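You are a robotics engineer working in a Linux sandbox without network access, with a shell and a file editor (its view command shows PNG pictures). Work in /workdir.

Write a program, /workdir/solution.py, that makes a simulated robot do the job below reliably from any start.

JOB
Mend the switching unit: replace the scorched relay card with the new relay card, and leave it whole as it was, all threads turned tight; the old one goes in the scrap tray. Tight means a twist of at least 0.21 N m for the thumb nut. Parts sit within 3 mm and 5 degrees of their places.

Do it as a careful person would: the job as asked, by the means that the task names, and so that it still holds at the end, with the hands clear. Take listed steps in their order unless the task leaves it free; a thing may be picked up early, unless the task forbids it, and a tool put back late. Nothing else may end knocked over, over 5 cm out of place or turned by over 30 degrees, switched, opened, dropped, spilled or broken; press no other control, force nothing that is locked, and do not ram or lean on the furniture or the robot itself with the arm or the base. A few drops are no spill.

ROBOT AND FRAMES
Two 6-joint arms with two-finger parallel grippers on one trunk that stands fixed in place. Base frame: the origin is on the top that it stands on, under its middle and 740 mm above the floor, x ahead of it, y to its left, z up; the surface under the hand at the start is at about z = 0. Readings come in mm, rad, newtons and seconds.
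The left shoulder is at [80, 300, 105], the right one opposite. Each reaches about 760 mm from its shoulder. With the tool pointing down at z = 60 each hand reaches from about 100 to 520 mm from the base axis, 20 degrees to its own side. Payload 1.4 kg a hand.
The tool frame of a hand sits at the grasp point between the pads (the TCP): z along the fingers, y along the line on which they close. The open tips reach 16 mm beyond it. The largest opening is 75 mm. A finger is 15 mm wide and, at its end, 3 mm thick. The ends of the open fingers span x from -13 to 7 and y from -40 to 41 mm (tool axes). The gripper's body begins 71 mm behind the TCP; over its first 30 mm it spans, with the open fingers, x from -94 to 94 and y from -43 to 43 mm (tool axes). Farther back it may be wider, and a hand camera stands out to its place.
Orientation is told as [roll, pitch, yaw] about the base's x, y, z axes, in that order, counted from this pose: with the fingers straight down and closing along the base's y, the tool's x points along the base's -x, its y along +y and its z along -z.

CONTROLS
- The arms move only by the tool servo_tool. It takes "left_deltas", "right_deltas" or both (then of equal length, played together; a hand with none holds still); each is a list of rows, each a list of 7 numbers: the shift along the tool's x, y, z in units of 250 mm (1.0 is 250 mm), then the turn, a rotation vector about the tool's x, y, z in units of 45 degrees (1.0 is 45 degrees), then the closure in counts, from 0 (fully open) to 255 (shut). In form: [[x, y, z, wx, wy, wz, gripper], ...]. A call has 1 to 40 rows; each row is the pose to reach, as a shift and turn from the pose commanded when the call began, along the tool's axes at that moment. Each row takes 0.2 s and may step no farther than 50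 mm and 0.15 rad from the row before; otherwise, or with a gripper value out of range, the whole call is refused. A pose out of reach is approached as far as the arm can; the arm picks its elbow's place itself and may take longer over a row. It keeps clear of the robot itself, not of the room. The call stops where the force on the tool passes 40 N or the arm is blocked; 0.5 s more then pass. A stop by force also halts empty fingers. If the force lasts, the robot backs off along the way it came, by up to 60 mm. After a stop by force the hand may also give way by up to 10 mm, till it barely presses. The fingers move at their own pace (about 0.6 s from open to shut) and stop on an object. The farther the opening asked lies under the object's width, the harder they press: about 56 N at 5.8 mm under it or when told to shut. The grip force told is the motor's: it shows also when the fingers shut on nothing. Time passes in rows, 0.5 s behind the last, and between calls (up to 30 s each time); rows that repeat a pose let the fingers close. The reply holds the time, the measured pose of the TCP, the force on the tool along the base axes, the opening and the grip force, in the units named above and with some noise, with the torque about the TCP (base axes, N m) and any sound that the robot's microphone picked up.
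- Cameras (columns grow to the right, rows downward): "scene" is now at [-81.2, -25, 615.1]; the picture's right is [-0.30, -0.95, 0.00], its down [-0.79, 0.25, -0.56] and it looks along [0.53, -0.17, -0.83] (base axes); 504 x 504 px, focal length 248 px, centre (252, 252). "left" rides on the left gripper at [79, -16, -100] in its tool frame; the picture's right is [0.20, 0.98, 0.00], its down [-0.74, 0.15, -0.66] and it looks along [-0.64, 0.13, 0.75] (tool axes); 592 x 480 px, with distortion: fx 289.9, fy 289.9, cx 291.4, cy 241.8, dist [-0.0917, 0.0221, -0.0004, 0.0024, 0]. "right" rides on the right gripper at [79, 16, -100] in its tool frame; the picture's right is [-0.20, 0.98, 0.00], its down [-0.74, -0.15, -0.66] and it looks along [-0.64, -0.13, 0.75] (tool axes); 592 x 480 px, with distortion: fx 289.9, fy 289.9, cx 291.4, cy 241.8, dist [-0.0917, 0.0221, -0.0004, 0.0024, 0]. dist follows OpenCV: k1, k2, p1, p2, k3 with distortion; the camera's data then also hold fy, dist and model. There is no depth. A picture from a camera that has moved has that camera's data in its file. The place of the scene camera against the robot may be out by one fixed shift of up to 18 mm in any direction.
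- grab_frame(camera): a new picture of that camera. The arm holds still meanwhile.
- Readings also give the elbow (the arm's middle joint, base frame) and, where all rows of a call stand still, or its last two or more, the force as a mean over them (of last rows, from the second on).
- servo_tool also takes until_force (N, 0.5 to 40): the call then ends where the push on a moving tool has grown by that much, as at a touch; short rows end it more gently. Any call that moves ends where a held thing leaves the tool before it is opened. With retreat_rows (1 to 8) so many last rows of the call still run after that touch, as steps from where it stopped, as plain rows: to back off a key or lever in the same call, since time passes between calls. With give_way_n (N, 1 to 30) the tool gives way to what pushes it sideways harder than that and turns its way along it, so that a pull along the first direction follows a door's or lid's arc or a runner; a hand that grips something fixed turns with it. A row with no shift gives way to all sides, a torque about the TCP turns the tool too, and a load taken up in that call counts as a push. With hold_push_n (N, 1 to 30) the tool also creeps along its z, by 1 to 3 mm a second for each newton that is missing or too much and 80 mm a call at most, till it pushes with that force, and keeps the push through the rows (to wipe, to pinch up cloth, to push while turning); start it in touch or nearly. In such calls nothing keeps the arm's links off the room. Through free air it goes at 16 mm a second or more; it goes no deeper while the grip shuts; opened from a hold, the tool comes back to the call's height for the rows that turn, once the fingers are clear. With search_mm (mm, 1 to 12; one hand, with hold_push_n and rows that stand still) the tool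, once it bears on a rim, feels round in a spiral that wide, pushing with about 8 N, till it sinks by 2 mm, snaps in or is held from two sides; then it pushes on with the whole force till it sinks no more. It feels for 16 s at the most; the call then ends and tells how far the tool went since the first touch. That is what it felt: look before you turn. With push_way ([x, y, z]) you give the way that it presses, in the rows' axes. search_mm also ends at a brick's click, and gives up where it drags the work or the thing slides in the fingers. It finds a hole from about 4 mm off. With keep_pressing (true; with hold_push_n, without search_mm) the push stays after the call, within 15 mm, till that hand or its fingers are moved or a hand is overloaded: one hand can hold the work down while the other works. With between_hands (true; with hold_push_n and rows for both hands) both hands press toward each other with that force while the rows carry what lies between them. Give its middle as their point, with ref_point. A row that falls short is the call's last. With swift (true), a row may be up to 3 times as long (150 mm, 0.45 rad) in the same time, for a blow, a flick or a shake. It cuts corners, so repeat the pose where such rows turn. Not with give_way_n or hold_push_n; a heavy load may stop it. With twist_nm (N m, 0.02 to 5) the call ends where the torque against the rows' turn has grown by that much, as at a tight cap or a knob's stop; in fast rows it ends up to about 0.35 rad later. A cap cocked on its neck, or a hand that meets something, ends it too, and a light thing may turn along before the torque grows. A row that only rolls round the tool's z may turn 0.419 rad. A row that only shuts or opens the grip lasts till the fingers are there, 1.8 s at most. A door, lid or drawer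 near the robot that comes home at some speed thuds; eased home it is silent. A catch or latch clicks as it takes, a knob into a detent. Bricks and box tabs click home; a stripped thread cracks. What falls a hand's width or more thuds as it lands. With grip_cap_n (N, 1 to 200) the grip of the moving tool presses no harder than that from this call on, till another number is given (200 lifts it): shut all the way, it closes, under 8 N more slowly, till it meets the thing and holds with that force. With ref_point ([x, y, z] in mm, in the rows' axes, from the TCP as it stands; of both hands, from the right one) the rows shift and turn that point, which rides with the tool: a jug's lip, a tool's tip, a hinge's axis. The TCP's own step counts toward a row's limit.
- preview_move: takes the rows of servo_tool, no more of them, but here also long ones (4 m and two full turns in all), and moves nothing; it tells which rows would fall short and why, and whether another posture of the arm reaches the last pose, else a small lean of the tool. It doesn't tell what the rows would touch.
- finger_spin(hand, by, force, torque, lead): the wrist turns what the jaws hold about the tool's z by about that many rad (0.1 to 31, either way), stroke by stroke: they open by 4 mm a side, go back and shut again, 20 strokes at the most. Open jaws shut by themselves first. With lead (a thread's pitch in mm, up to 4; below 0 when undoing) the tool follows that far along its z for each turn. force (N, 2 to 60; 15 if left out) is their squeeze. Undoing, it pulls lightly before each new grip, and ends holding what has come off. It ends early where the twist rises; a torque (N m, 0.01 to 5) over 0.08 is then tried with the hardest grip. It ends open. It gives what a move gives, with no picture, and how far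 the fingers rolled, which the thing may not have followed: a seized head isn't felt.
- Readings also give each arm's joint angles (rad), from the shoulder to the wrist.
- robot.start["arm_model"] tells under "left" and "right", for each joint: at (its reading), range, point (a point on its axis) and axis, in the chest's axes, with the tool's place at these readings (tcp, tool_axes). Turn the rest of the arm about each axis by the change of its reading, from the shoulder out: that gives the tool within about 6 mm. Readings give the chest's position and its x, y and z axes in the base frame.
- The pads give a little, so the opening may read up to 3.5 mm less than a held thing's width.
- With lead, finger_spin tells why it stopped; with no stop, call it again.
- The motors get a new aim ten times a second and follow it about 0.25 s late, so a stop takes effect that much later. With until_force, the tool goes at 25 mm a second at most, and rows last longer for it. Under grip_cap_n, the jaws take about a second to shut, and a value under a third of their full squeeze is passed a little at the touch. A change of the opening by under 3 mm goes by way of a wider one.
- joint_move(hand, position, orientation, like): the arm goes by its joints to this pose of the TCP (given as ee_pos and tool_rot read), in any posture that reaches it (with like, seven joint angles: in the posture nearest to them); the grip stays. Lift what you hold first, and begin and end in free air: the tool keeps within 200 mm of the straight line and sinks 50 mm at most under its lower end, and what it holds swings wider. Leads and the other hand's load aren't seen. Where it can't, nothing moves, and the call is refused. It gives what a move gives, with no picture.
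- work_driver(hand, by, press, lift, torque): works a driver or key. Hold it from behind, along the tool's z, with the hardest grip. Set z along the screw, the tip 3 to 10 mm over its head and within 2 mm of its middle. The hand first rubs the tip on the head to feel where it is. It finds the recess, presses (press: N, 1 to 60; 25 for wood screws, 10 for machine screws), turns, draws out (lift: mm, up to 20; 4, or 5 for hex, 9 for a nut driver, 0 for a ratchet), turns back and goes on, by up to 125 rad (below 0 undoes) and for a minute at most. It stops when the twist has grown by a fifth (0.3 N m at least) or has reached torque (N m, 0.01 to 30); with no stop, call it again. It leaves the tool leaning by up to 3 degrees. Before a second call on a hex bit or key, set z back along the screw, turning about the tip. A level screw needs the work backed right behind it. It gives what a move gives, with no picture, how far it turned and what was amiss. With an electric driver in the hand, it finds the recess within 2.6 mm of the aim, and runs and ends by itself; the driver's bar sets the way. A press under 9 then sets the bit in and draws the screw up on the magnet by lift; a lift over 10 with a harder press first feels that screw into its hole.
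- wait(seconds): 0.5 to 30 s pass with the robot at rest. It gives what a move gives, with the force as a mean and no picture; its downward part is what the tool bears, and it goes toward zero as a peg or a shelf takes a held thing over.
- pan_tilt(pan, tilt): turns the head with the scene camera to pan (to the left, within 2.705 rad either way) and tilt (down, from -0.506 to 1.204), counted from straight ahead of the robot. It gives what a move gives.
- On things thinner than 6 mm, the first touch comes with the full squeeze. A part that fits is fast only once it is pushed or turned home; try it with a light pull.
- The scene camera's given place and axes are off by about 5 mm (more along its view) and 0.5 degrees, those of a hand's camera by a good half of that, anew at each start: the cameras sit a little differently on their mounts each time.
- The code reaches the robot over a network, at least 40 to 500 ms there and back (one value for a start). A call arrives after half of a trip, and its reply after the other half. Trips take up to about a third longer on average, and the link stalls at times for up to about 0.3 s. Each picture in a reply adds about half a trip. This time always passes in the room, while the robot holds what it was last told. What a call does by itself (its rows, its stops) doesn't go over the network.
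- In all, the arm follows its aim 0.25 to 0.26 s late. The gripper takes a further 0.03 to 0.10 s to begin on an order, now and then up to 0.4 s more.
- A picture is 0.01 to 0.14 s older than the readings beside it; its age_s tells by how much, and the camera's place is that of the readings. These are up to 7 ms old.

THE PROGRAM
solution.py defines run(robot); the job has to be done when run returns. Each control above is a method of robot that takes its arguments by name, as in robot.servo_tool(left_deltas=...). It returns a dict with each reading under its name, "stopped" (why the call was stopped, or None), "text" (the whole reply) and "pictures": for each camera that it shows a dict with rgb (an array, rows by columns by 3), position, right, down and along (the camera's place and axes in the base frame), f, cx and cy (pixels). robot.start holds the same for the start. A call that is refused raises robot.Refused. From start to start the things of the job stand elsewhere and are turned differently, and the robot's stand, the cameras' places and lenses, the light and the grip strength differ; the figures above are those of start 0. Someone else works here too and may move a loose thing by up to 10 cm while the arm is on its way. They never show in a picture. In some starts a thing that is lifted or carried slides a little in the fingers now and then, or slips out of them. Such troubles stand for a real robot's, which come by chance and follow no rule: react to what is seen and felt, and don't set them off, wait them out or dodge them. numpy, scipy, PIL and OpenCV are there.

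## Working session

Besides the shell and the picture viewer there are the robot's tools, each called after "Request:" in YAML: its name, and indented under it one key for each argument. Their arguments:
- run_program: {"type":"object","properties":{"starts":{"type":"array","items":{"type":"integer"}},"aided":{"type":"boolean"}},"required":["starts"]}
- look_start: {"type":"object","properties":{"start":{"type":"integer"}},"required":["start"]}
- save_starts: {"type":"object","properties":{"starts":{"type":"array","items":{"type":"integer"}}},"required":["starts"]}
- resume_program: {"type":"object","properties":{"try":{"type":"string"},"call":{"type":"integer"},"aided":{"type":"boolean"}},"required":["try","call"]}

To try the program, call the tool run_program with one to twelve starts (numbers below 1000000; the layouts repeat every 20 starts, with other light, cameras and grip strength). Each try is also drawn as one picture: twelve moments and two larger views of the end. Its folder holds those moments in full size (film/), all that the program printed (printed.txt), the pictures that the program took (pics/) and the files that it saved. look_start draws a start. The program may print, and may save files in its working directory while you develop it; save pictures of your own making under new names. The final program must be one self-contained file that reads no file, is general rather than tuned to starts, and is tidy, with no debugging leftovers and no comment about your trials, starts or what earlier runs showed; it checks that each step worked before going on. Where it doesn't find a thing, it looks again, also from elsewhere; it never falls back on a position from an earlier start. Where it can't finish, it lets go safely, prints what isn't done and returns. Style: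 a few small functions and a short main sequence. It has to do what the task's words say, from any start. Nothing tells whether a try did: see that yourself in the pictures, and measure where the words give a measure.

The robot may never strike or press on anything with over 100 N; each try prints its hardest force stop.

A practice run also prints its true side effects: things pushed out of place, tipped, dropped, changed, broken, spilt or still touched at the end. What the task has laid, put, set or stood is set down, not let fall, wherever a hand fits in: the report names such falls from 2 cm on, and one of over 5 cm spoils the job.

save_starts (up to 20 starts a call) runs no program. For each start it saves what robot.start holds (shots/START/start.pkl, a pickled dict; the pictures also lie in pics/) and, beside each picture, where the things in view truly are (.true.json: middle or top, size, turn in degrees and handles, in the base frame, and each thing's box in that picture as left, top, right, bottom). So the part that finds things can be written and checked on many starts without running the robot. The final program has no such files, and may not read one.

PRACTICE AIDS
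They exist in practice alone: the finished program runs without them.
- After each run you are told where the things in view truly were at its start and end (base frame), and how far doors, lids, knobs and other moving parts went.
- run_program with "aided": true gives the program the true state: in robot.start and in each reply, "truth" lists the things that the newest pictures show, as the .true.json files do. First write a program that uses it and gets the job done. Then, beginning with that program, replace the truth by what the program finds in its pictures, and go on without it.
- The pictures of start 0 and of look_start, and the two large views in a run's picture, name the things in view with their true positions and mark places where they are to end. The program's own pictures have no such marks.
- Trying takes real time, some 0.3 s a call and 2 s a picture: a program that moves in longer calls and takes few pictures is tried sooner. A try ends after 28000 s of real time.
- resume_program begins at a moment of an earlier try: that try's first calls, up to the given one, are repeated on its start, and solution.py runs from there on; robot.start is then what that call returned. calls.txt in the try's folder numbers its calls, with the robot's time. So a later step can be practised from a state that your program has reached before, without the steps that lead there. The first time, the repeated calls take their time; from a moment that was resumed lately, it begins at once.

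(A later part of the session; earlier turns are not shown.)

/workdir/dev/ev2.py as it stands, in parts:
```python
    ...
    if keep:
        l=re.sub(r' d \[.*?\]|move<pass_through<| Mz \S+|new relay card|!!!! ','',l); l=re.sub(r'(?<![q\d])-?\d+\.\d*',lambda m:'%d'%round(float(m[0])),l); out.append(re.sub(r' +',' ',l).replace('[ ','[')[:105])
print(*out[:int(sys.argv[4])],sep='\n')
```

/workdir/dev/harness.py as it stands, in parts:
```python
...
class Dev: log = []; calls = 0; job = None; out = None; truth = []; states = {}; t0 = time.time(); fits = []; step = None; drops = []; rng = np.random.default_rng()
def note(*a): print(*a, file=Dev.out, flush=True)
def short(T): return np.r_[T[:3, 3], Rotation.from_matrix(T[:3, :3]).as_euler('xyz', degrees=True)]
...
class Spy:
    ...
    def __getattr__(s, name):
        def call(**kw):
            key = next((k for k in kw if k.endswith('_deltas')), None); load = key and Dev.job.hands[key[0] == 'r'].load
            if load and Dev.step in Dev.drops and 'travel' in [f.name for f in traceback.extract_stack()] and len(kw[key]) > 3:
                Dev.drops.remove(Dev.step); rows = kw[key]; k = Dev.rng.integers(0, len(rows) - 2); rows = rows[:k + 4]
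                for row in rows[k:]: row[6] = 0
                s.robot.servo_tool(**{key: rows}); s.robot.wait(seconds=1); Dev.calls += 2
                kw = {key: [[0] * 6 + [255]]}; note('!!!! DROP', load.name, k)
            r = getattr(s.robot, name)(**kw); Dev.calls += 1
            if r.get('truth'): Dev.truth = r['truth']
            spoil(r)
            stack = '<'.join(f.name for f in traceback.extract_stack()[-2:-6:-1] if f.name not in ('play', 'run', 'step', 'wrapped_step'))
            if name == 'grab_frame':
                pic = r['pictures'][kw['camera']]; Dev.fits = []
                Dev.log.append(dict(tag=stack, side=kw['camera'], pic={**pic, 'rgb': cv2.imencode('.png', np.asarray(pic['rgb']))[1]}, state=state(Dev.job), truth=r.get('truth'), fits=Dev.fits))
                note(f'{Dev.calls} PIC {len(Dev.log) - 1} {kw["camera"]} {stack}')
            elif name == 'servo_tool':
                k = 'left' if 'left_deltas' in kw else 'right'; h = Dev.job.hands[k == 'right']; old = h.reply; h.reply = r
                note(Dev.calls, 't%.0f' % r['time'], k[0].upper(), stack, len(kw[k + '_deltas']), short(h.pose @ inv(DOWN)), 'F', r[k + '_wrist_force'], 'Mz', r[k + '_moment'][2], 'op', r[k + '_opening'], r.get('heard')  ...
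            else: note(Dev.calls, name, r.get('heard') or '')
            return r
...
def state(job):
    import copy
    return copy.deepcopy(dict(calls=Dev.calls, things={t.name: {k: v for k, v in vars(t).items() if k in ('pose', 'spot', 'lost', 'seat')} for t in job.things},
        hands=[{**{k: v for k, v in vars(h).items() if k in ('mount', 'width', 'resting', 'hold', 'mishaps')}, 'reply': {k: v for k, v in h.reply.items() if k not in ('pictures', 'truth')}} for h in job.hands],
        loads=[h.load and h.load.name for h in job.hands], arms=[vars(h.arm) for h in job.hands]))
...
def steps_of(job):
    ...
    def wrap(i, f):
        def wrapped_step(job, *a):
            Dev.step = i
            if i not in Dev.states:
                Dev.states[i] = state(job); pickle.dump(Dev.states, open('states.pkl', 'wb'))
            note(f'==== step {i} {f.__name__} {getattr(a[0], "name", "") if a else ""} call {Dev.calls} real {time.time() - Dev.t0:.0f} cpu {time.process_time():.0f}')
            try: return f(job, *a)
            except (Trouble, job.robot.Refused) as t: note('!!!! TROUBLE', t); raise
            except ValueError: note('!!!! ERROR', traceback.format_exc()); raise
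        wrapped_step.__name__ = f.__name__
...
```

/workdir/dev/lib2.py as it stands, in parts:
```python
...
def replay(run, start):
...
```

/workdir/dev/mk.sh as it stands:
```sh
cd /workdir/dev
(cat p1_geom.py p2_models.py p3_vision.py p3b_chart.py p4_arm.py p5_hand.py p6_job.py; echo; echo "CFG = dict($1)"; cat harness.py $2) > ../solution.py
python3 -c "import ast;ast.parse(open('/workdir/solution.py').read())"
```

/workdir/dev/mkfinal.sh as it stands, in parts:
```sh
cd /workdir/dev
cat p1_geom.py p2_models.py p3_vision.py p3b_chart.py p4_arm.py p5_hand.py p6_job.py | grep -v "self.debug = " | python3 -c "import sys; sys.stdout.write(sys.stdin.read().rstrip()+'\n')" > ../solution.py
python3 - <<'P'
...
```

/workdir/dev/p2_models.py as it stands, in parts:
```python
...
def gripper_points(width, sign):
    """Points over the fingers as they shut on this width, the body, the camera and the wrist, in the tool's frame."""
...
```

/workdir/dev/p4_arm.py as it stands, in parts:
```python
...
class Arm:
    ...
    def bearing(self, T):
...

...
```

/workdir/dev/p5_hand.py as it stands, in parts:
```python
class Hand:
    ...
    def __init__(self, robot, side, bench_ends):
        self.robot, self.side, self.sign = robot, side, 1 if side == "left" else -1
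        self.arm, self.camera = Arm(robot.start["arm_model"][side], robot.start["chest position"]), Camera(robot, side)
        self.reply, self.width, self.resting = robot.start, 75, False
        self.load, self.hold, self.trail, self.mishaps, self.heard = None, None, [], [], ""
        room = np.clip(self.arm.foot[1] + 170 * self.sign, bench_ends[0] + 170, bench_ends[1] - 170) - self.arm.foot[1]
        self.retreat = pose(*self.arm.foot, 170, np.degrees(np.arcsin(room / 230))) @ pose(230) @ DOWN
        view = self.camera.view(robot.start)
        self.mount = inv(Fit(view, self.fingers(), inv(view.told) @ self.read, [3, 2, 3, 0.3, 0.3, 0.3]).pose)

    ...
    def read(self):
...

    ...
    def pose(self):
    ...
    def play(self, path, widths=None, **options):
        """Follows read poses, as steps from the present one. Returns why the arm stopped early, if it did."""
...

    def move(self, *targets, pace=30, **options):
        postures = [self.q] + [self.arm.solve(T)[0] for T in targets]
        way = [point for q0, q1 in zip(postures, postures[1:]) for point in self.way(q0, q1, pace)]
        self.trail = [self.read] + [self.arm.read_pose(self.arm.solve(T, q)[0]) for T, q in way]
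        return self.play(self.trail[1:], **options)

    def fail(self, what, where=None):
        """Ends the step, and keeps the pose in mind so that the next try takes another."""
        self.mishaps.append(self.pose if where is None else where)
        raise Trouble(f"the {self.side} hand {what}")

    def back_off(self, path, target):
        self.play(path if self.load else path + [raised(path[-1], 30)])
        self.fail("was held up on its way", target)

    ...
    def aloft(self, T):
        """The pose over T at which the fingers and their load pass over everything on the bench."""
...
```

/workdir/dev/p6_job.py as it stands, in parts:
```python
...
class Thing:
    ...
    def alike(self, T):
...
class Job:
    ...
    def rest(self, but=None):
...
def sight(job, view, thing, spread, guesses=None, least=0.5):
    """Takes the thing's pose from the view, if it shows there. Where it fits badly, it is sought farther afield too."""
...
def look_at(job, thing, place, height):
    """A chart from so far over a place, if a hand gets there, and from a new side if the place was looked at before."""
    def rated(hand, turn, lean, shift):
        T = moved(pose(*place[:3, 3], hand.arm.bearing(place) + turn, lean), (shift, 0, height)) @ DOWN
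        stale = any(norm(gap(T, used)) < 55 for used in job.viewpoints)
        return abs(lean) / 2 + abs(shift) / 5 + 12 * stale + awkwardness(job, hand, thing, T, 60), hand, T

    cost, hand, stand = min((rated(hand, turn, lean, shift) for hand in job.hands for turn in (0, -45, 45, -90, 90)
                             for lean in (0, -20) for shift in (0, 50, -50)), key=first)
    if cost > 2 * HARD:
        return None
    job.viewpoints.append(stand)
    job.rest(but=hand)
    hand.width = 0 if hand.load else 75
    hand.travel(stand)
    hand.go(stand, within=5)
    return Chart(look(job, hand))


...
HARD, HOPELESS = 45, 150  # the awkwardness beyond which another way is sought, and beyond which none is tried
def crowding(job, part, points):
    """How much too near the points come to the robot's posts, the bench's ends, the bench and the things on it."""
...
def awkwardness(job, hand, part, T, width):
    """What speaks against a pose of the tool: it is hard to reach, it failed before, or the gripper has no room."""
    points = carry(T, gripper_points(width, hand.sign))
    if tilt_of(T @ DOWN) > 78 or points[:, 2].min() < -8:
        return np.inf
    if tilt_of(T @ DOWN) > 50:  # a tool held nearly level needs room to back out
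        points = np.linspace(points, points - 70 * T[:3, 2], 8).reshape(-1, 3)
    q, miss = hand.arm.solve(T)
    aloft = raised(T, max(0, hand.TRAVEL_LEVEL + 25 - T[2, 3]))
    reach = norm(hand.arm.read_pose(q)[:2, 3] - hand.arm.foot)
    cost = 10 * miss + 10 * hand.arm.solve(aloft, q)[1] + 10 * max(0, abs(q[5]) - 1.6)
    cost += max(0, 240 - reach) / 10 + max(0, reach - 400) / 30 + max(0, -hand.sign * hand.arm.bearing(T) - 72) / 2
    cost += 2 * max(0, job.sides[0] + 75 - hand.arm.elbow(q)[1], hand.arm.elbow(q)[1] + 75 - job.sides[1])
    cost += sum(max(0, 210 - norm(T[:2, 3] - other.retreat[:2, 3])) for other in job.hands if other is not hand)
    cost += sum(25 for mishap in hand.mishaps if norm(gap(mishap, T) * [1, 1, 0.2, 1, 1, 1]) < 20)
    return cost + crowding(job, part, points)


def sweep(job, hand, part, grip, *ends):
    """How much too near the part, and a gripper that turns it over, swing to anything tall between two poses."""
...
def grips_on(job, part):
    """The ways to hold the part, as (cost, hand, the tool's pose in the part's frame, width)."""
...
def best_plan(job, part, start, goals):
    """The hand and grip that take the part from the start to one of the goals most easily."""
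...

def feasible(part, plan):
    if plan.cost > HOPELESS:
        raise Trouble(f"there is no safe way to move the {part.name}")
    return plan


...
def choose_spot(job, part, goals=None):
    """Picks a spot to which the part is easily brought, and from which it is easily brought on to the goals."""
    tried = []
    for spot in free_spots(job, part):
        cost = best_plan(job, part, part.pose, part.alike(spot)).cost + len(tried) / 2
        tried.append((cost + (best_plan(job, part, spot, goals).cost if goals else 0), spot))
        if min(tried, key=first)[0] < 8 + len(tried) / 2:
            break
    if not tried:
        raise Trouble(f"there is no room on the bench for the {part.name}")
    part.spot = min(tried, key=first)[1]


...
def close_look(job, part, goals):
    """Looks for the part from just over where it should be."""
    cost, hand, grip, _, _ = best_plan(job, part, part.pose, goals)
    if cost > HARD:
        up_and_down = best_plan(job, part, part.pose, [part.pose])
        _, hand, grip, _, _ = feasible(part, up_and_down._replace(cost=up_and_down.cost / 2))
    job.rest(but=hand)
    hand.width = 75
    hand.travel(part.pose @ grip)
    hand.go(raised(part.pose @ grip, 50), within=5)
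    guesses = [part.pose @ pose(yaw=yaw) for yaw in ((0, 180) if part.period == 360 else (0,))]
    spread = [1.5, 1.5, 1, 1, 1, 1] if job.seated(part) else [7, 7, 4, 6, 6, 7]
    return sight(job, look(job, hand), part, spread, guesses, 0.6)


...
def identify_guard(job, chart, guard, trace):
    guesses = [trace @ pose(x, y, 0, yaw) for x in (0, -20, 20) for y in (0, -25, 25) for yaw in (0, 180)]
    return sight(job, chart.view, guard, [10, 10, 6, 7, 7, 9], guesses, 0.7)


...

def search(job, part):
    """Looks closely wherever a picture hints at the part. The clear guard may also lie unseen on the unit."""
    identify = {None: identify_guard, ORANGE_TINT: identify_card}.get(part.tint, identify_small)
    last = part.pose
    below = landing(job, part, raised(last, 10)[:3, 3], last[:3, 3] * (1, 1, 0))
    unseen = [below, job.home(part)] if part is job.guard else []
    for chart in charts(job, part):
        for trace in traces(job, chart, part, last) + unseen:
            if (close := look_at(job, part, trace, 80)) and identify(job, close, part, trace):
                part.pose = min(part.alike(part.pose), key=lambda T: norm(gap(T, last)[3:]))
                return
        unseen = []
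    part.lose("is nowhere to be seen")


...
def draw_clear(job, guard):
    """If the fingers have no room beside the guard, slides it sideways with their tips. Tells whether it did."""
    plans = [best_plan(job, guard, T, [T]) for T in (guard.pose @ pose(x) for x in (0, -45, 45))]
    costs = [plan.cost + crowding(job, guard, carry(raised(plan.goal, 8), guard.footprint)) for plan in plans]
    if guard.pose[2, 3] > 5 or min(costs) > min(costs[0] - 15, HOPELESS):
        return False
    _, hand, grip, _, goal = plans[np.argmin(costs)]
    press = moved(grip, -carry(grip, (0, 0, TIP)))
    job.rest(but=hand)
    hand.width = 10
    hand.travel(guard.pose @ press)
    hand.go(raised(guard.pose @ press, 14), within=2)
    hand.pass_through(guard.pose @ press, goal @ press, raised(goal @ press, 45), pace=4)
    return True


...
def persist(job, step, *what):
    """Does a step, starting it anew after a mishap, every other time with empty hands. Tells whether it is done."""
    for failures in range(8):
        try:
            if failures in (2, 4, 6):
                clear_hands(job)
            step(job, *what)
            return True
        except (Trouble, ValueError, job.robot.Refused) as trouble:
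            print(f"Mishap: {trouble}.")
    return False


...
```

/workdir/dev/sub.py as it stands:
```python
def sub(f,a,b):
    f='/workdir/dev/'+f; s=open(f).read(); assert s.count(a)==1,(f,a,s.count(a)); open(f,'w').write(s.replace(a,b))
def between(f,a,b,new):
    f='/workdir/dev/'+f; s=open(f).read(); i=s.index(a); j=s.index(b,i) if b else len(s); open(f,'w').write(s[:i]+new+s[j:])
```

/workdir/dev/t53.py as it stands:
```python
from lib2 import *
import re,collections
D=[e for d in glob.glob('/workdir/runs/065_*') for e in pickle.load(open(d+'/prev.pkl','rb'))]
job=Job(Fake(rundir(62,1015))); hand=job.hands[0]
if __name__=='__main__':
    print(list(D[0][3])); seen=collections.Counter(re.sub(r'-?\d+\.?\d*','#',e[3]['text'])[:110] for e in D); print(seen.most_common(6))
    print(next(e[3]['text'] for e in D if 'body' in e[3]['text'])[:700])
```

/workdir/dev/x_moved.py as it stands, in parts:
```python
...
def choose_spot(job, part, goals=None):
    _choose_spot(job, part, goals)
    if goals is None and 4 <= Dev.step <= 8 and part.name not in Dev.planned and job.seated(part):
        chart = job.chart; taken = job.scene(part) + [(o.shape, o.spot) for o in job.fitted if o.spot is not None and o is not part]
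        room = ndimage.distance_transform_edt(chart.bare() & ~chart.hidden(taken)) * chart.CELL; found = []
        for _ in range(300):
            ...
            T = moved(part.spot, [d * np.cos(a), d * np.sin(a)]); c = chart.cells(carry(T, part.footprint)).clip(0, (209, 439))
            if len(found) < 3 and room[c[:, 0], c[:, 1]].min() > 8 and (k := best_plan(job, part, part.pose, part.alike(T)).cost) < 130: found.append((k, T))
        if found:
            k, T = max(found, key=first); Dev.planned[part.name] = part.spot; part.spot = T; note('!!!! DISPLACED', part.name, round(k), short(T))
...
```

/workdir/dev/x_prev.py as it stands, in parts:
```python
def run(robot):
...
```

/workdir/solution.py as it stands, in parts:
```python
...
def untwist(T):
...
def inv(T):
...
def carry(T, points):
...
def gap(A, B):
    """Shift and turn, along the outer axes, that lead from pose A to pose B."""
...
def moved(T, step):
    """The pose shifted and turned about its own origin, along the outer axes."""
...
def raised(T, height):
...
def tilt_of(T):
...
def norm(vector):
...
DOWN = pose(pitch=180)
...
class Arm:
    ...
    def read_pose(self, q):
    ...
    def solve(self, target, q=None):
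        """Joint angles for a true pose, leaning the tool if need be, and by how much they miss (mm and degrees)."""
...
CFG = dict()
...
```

View /tmp/o.png

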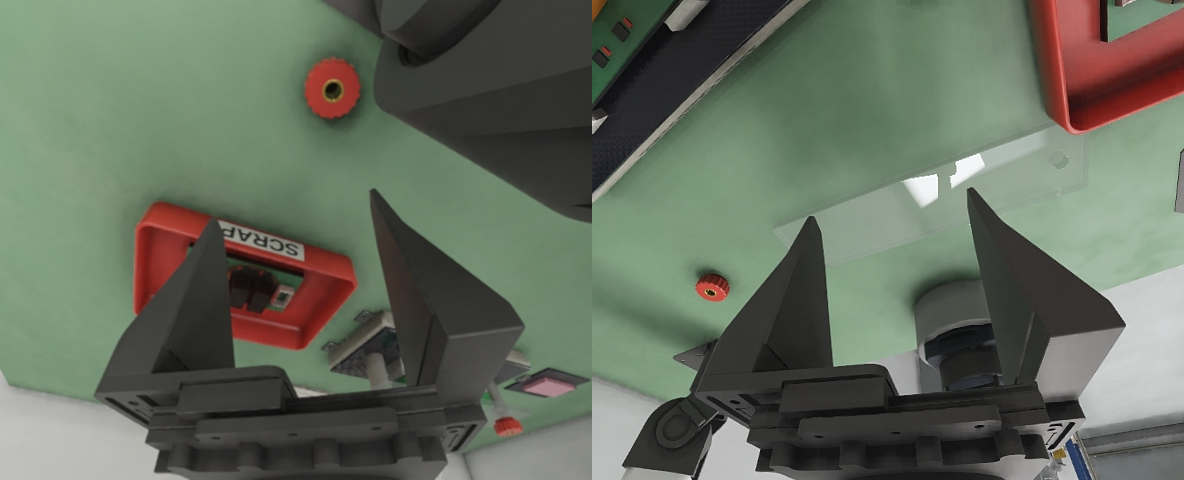

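```bash
cd /workdir/dev; cat > e17.py <<'P'
from sub import *
f='p5_hand.py'
sub(f,'''        self.load, self.hold, self.trail, self.mishaps, self.heard = None, None, [], [], ""
''','''        self.load, self.hold, self.trail, self.mishaps, self.barred, self.heard = None, None, [], [], [], ""
''')
between(f,'    def move(self, *targets','    def fail(','''    def path(self, targets, pace):
        """Read poses that lead through the targets."""
        postures = [self.q] + [self.arm.solve(T)[0] for T in targets]
        way = [point for q0, q1 in zip(postures, postures[1:]) for point in self.way(q0, q1, pace)]
        return [self.arm.read_pose(self.arm.solve(T, q)[0]) for T, q in way]

    def move(self, *targets, pace=30, **options):
        self.trail = [self.read] + self.path(targets, pace)
        return self.play(self.trail[1:], **options)

    def meets_body(self, target):
        """Whether the robot foresees that the arm would meet its body on the way to the target."""
        path = self.path([self.aloft(target), target], 15)[::-2][39::-1]
        deltas = [[*untwist(inv(self.read) @ T) / self.ROW_UNITS, 0] for T in path]
        return "robot's body" in self.robot.preview_move(**{f"{self.side}_deltas": deltas})["text"]

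''')
sub(f,'''        self.play(path if self.load else path + [raised(path[-1], 30)])
''','''        """Follows the path back. An empty hand then rises, and goes outward if it is close to its arm's foot."""
        outward = path[-1][:2, 3] - self.arm.foot
        outward *= np.clip(160 / norm(outward) - 1, 0, 0.2)
        self.play(path if self.load else path + [moved(path[-1], [*outward, 30])])
''')
f='p6_job.py'
sub(f,'''    if tilt_of(T @ DOWN) > 78 or points[:, 2].min() < -8:
''','''    if tilt_of(T @ DOWN) > 78 or points[:, 2].min() < -8 or any(norm(gap(barred, T)) < 10 for barred in hand.barred):
''')
sub(f,'''def feasible(part, plan):''','''def easiest_grip(job, part):
    """The best plan for just taking hold of the part."""
    up_and_down = best_plan(job, part, part.pose, [part.pose])
    return up_and_down._replace(cost=up_and_down.cost / 2)


def bar_grips(job, part):
    """If the part lies in a nook, rules out the grips on it at which an arm would meet the robot's body."""
    if easiest_grip(job, part).cost > HARD / 3:
        job.rest()
        for _, hand, grip, width in grips_on(job, part):
            if awkwardness(job, hand, part, part.pose @ grip, width) < HOPELESS and hand.meets_body(part.pose @ grip):
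                hand.barred.append(part.pose @ grip)


def feasible(part, plan):''')
between(f,'        up_and_down = best_plan(job, part, part.pose, [part.pose])\n        _, hand','    job.rest(but=hand)','''        _, hand, grip, _, _ = feasible(part, easiest_grip(job, part))
''')
sub(f,'''    tried = []
''','''    tried, unavoidable = [], easiest_grip(job, part).cost
''')
sub(f,"< 8 + len(tried) / 2:","< max(8, 1.2 * unavoidable) + len(tried) / 2:")
sub(f,'''    return sight(job, chart.view, guard, [10, 10, 6, 7, 7, 9], guesses, 0.7)
''','''    seen = sight(job, chart.view, guard, [10, 10, 6, 7, 7, 9], guesses, 0.7)
    return seen and carry(guard.pose, guard.footprint)[:, 2].min() > -6
''')
sub(f,'''    plans = [best_plan(job, guard, T, [T]) for T in (guard.pose @ pose(x) for x in (0, -45, 45))]
    costs = [plan.cost + crowding(job, guard, carry(raised(plan.goal, 8), guard.footprint)) for plan in plans]
''','''    places = [guard.pose @ pose(x) for x in (0, -45, 45)]
    plans = [best_plan(job, guard, T, [T]) for T in places]
    costs = [plan.cost + crowding(job, guard, carry(raised(T, 8), guard.footprint)) for plan, T in zip(plans, places)]
''')
sub(f,'''        search(job, part)
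        if part.tipped''','''        search(job, part)
        bar_grips(job, part)
        if part.tipped''')
sub(f,'except (Trouble, ValueError, job.robot.Refused) as trouble:','except Exception as trouble:  # whatever went wrong, the robot must get to let go safely')
f='harness.py'
sub(f,"except ValueError: note","except Exception: note")
sub(f,"'hold', 'mishaps')","'hold', 'mishaps', 'barred')")
sub(f,"            else: note(Dev.calls, name, r.get('heard') or '')","            else: note(Dev.calls, name, r.get('heard') or '', r['text'][:90] if name == 'preview_move' else '')")
f='x_moved.py'
between(f,"            if len(found) < 3","        if found:","""            if len(found) < 3 and room[c[:, 0], c[:, 1]].min() > 8 and (p := best_plan(job, part, part.pose, part.alike(T))).cost < 120 and not p.hand.meets_body(p.goal @ p.grip): found.append((p.cost, T))
""")
P
python3 e17.py && sh mkfinal.sh && cp ../solution.py final_v6.py && sh mk.sh "" x_moved.py; grep -n "step 12" -A30 ../runs/064_start1024/dev.txt | grep PIC | head -4; grep "PIC 9[345]" ../runs/064_start1035/dev.txt; grep "PIC 12 " ../runs/064_start1006/dev.txt; grep "PIC 3[23] " ../runs/064_start1018/dev.txt
```

```text
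once: ['run']
1567 lines; longest 120 ; over 120: 0 ; longest fn [(19, 'screw_on'), (20, '__init__'), (20, 'solve'), (22, '__init__')]
518-346 PIC 70 right grab<look<close_look<pick
524-348 PIC 71 scene grab<survey<charts<search
528-351 PIC 72 right grab<look<look_at<search
534-353 PIC 73 scene grab<survey<lay_aside<pick
425 PIC 93 left grab<look<look_at<search
432 PIC 94 scene grab<survey<charts<search
435 PIC 95 right grab<look<look_at<search
84 PIC 12 left grab<look<hover<set_down
212 PIC 32 scene grab<survey<lay_aside<g
213 PIC 33 scene grab<survey<lay_aside<g
```

```bash
cd /workdir/dev; cat > x_stuck.py <<'P'
def extra(job, steps):
    if CFG['resume'][1] == 1006:
        h = job.hands[0]; h.reply = job.robot.wait(seconds=0.5); h.width = 43; p = h.load; h.load = None; p.pose = p.spot; p.lost = True
    if CFG['resume'][1] == 1018: job.plugs[0].lost = True; job.hands[0].mishaps = []
    return steps
P
python3 - <<'P'
import subprocess
cfg=[]
for s,p,n,step in ((1024,70,346,12),(1035,94,432,13),(1006,12,88,4),(1018,33,213,7)):
    t=float(open('/workdir/runs/064_start%d/calls.txt'%s).read().splitlines()[n-1].split()[1]); cfg.append(dict(t=t,resume=(64,s,step),pic=p,stop=step+1))
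print(cfg); subprocess.run(['sh','mk.sh','any=%r'%cfg,'x_stuck.py'])
P
```

```text
[{'t': 610.9, 'resume': (64, 1024, 12), 'pic': 70, 'stop': 13}, {'t': 906.6, 'resume': (64, 1035, 13), 'pic': 94, 'stop': 14}, {'t': 202.4, 'resume': (64, 1006, 4), 'pic': 12, 'stop': 5}, {'t': 475.4, 'resume': (64, 1018, 7), 'pic': 33, 'stop': 8}]
```

Request:
resume_program:
  try: "064_start1006"
  call: 88
  aided: true

```text
start 1006: the program ran to its end; ended at 296 s after 18 calls; force stops 0; side effects: none; picture: runs/066_start1006/film.png
truly, at the start (base frame, mm): relay card middle [266.0, 337.0, 13.0], turned 109.0 degrees; clear guard middle [338.0, 58.0, 68.0], turned -90.0 degrees; link plug middle [338.0, 110.0, 50.0], turned -90.0 degrees; thumb nut middle [338.0, 156.0, 79.0], turned -90.0 degrees; link plug middle [338.0, 6.0, 50.0], turned -90.0 degrees; thumb nut middle [338.0, -40.0, 79.0], turned -90.0 degrees; scorched relay card middle [338.0, 58.0, 41.0], turned -90.0 degrees; scrap tray top [357.0, -264.0, 4.0], turned -96.0 degrees; scrap tray middle [357.0, -264.0, 15.0], turned -96.0 degrees; leaflet middle [602.0, 38.0, 133.0], turned -90.0 degrees
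truly, at the end (base frame, mm): relay card middle [266.0, 337.0, 13.0], turned 109.0 degrees; clear guard middle [338.0, 58.0, 68.0], turned -90.0 degrees; link plug middle [338.0, 110.0, 50.0], turned -90.0 degrees; thumb nut middle [161.0, 287.0, 8.0], turned -84.0 degrees; link plug middle [338.0, 6.0, 50.0], turned -90.0 degrees; thumb nut middle [338.0, -40.0, 79.0], turned -90.0 degrees; scorched relay card middle [338.0, 58.0, 41.0], turned -90.0 degrees; scrap tray top [357.0, -264.0, 4.0], turned -96.0 degrees; scrap tray middle [357.0, -264.0, 15.0], turned -96.0 degrees
Mishap: the left hand was held up on its way.
Mishap: there is no safe way to move the left thumb nut.
Mishap: there is no safe way to move the left thumb nut.
Mishap: there is no safe way to move the left thumb nut.
Mishap: there is no safe way to move the left thumb nut.
Mishap: there is no safe way to move the left thumb nut.
Mishap: there is no safe way to move the left thumb nut.
Mishap: there is no safe way to move the left thumb nut.
Not done: taking off the left thumb nut; finding the unit, the tray and the new card
calls 102 pics 9 real 177 cpu 80 last step 4
```

Request:
resume_program:
  try: "064_start1018"
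  call: 213
  aided: true

```text
start 1018: the program ran to its end; ended at 516 s after 16 calls; force stops 0; side effects: none; picture: runs/067_start1018/film.png
truly, at the start (base frame, mm): relay card middle [330.0, 134.0, 13.0], turned -32.0 degrees; clear guard middle [288.0, -42.0, 68.0], turned -90.0 degrees; link plug middle [288.0, 10.0, 50.0], turned -90.0 degrees; thumb nut middle [288.0, 56.0, 79.0], turned -90.0 degrees; link plug middle [288.0, -94.0, 50.0], turned -90.0 degrees; thumb nut middle [288.0, -140.0, 79.0], turned -90.0 degrees; scorched relay card middle [288.0, -42.0, 41.0], turned -90.0 degrees; scrap tray top [300.0, -322.0, 4.0], turned -84.0 degrees; scrap tray middle [300.0, -322.0, 15.0], turned -84.0 degrees; leaflet middle [530.0, -123.0, 133.0], turned -92.0 degrees
truly, at the end (base frame, mm): relay card middle [330.0, 134.0, 13.0], turned -32.0 degrees; clear guard middle [126.0, -55.0, 4.0], turned -90.0 degrees; link plug middle [171.0, 282.0, 13.0], turned -90.0 degrees; thumb nut middle [120.0, 130.0, 8.0], turned -8.0 degrees; link plug middle [288.0, -94.0, 50.0], turned -90.0 degrees; thumb nut middle [217.0, -209.0, 8.0], turned 36.0 degrees; scorched relay card middle [288.0, -42.0, 41.0], turned -90.0 degrees; scrap tray top [300.0, -322.0, 4.0], turned -84.0 degrees; scrap tray middle [300.0, -322.0, 15.0], turned -84.0 degrees; leaflet middle [530.0, -123.0, 133.0], turned -92.0 degrees
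Mishap: there is no safe way to move the left link plug.
Mishap: there is no safe way to move the left link plug.
Mishap: there is no safe way to move the left link plug.
Mishap: there is no safe way to move the left link plug.
Mishap: there is no safe way to move the left link plug.
Mishap: there is no safe way to move the left link plug.
Mishap: there is no safe way to move the left link plug.
Mishap: there is no safe way to move the left link plug.
Not done: taking off the left link plug; finding the unit, the tray and the new card
calls 229 pics 10 real 215 cpu 35 last step 7
```

Request:
resume_program:
  try: "064_start1024"
  call: 346
  aided: true

```text
start 1024: the program ran to its end; ended at 842 s after 93 calls; force stops 0; side effects: none; picture: runs/068_start1024/film.png
truly, at the start (base frame, mm): relay card middle [296.0, 238.0, 13.0], turned 103.0 degrees; clear guard middle [238.0, -92.0, 68.0], turned -90.0 degrees; link plug middle [238.0, -40.0, 50.0], turned -90.0 degrees; thumb nut middle [238.0, 6.0, 79.0], turned -90.0 degrees; link plug middle [238.0, -144.0, 50.0], turned -90.0 degrees; thumb nut middle [238.0, -190.0, 79.0], turned -90.0 degrees; scorched relay card middle [238.0, -92.0, 41.0], turned -90.0 degrees; scrap tray middle [191.0, -411.0, 15.0], turned -92.0 degrees; leaflet middle [448.0, -72.0, 133.0], turned -100.0 degrees
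truly, at the end (base frame, mm): relay card middle [238.0, -92.0, 41.0], turned -90.0 degrees; clear guard middle [135.0, 157.0, 4.0], turned -90.0 degrees; link plug middle [238.0, -40.0, 50.0], turned -90.0 degrees; thumb nut middle [278.0, 73.0, 8.0], turned 37.0 degrees; link plug middle [106.0, -183.0, 13.0], turned -89.0 degrees; thumb nut middle [230.0, -296.0, 8.0], turned 21.0 degrees; scorched relay card middle [189.0, -408.0, 15.0], turned 87.0 degrees; scrap tray top [191.0, -411.0, 4.0], turned -92.0 degrees; scrap tray middle [191.0, -411.0, 15.0], turned -92.0 degrees; leaflet middle [448.0, -72.0, 133.0], turned -100.0 degrees
Mishap: the left hand was held up on its way.
Mishap: there is no safe way to move the right link plug.
Mishap: there is no safe way to move the right link plug.
Mishap: there is no safe way to move the right link plug.
Mishap: there is no safe way to move the right link plug.
Mishap: there is no safe way to move the right link plug.
Mishap: there is no safe way to move the right link plug.
Mishap: there is no safe way to move the right link plug.
Not done: putting in the right link plug; finding the unit, the tray and the new card
calls 439 pics 27 real 349 cpu 55 last step 12
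```

Request:
resume_program:
  try: "064_start1035"
  call: 432
  aided: true

```text
start 1035: the program ran to its end; ended at 1002 s after 47 calls; force stops 0; side effects: none; picture: runs/069_start1035/film.png
truly, at the start (base frame, mm): relay card middle [392.0, 357.0, 18.0], turned -166.0 degrees; clear guard middle [338.0, 58.0, 68.0], turned -90.0 degrees; link plug middle [338.0, 110.0, 50.0], turned -90.0 degrees; thumb nut middle [338.0, 156.0, 79.0], turned -90.0 degrees; link plug middle [338.0, 6.0, 50.0], turned -90.0 degrees; thumb nut middle [338.0, -40.0, 79.0], turned -90.0 degrees; scorched relay card middle [338.0, 58.0, 41.0], turned -90.0 degrees; scrap tray top [211.0, -208.0, 4.0], turned -93.0 degrees; scrap tray middle [211.0, -208.0, 15.0], turned -93.0 degrees; leaflet middle [571.0, 67.0, 133.0], turned -73.0 degrees
truly, at the end (base frame, mm): relay card middle [338.0, 59.0, 41.0], turned -90.0 degrees; clear guard middle [338.0, 59.0, 68.0], turned -90.0 degrees; link plug middle [338.0, 110.0, 50.0], turned -90.0 degrees; thumb nut middle [167.0, 191.0, 8.0], turned 4.0 degrees; link plug middle [338.0, 6.0, 50.0], turned -90.0 degrees; thumb nut middle [268.0, -89.0, 8.0], turned 66.0 degrees; scorched relay card middle [217.0, -208.0, 15.0], turned -97.0 degrees; scrap tray top [216.0, -209.0, 4.0], turned -96.0 degrees; scrap tray middle [216.0, -209.0, 15.0], turned -96.0 degrees
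The switching unit is mended.
calls 479 pics 12 real 381 cpu 13 last step 14
```

```bash
cd /workdir/dev; for r in 066 067 068; do grep preview ../runs/${r}_*/dev.txt | cut -d' ' -f3- | cut -c1-32 | sort | uniq -c; done; grep -m1 -B9 "TROUBLE" ../runs/068_*/dev.txt | sed 's/move<pass_through//; s/  */ /g; s/out of reach, approached as far as the arm can//' | grep -v "unit q" | cut -c1-200; cat > t56.py <<'P'
from t53 import *
for T,q,n,r in D:
    d=norm(T[:2,3]-hand.arm.foot)
    if d<128 and T[2,3]<50 and 'short' not in r['text']:
        b=hand.arm.bearing(T); print('d%d z%d b%d'%(d,T[2,3],b),short(pose(yaw=-b)@T@DOWN)[4:].round(),'pts %d'%norm(carry(T,gripper_points(28,1))[:,:2]-hand.arm.foot).min(),end=' | ')
print()
for run,s,k in ((66,1006,lambda j:j.nuts[0]),(67,1018,lambda j:j.plugs[0]),(68,1024,lambda j:j.plugs[1])):
    job,L,at=replay(run,s); at(len(L)-1); part=k(job); R=[]; B=[h.barred for h in job.hands]
    for h in job.hands: h.barred=[]; h.mishaps=[]
    for cost,hand,grip,width in grips_on(job,part):
        T=part.pose@grip; P=carry(T,gripper_points(width,hand.sign)); R.append((round(min(999,awkwardness(job,hand,part,T,width))),hand.side,short(T@DOWN)[4:].round(),round(crowding(job,part,P)),round(sweep(job,hand,part,grip,part.pose,part.pose)),any(norm(gap(b,T))<10 for b in B[hand.sign<0])))
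    print(s,short(part.pose)[:2],np.mean([h.arm.errors[:2] for h in job.hands],0))
    for r in sorted(R,key=first)[:7]: print('  ',*r)
P
python3 t56.py
```

```text
      2  left hand would fall short: row
      3  left hand would fall short: row
      1  every row is in reach
      2  left hand would fall short: row
      5  right hand would fall short: ro
372 t665 L <go 1 [ 113.6 -185.4 54.1 -1.6 -14. -88.4] F [0.8, -3.7, 1.8] Mz 0.0 op 41.5 left hand : row 1 (row 1: the arm would meet the robot's body; short by 5.0 mm and 0.0 rad)
 GOMISS 4.9 [ 2. -1.1 -4.3 -0.4 -0.3 0.1]
373 PIC 5 left grab<look<reach_round<take_hold
 right link plug q0.89 n133 [-132.7 -90.9 0.9 -0.3 0.5 0.6] d [ 0.3 -0. -0.8 0.1 -0.7 0.2] err [-0.6 0.2 0.9] true yaw 1.0 tilt 0
374 t666 L <go 4 [ 114.5 -185.3 54. -1.6 -14. -88.4] F [0.3, -3.2, 1.6] Mz 0.01 op 41.5 left hand : row 1 (row 1: the arm would meet the robot's body; short by 7.0 mm and 0.0 rad)
375 t667 L <go 4 [ 114.5 -185.3 54. -1.6 -14. -88.4] F [0.7, -3.0, 2.2] Mz 0.01 op 41.5 left hand : row 1 (row 1: the arm would meet the robot's body; short by 6.0 mm and 0.0 rad)
376 t668 L <go 4 [ 114.5 -185.2 54. -1.6 -14. -88.4] F [0.8, -3.0, 3.3] Mz 0.0 op 41.5 left hand : row 1 (row 1: the arm would meet the robot's body; short by 6.0 mm and 0.0 rad)
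377 t669 L back_off<go 3 [ 110.4 -181.4 112.3 -4.3 -12.8 -88.7] F [-0.5, 7.5, -3.2] Mz 0.02 op 41.5 left hand : row 2 (row 2: joint 4 at its end (1 is at the shoulder); short by 12.0 mm and 0.017 rad)
!!!! TROUBLE the left hand was held up on its way
d110 z45 b-14 [-0. 48.] pts 37 | d117 z45 b-60 [-0. 45.] pts 39 | d94 z45 b-8 [-0. 31.] pts 6 | d123 z20 b-34 [ -0. -55.] pts 72 | d106 z28 b-68 [14. 46.] pts 32 | d119 z45 b-60 [26.  1.] pts 61 | d87 z45 b13 [14. 44.] pts 18 | d119 z20 b-3 [14. 25.] pts 26 | 
1006 [164.54 283.59] [-1.19  0.79]
   93 left [ -0. -60.] 77 17 True
   127 left [-14. -60.] 113 17 True
   153 left [-0. 60.] 106 17 False
   161 left [-14.  30.] 147 17 False
   164 left [-14.  60.] 122 17 False
   165 left [-0. 30.] 151 17 False
   168 left [ -0. -30.] 154 17 False
1018 [180.89 276.37] [11.78 -7.42]
   118 left [  1. -90.] 105 4 True
   136 left [-13. -90.] 103 2 True
   137 left [ 15. -90.] 91 0 True
   151 left [-1. 90.] 106 0 False
   174 left [13. 90.] 105 0 False
   175 left [14. -0.] 141 0 False
   187 left [-14.  -1.] 174 5 False
1024 [ 115.07 -190.02] [ 2.9  -8.39]
   68 right [1. 2.] 56 0 True
   78 left [-26. -88.] 70 0 True
   90 right [-13.   2.] 78 0 True
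   105 right [-25.   1.] 88 0 True
   124 right [-0. 92.] 112 0 True
   127 right [-14.  91.] 115 0 True
   136 right [15.  2.] 56 0 False
```

```bash
cd /workdir && sh dev/mkfinal.sh; wc -l solution.py; cmp solution.py dev/final_v6.py && echo same; python -c "import ast;ast.parse(open('/workdir/solution.py').read())"; grep -n "open(\|truth\|pickle\|dev\.txt" solution.py | head
```

```text
once: ['run']
1567 lines; longest 120 ; over 120: 0 ; longest fn [(19, 'screw_on'), (20, '__init__'), (20, 'solve'), (22, '__init__')]
1567 solution.py
same
```

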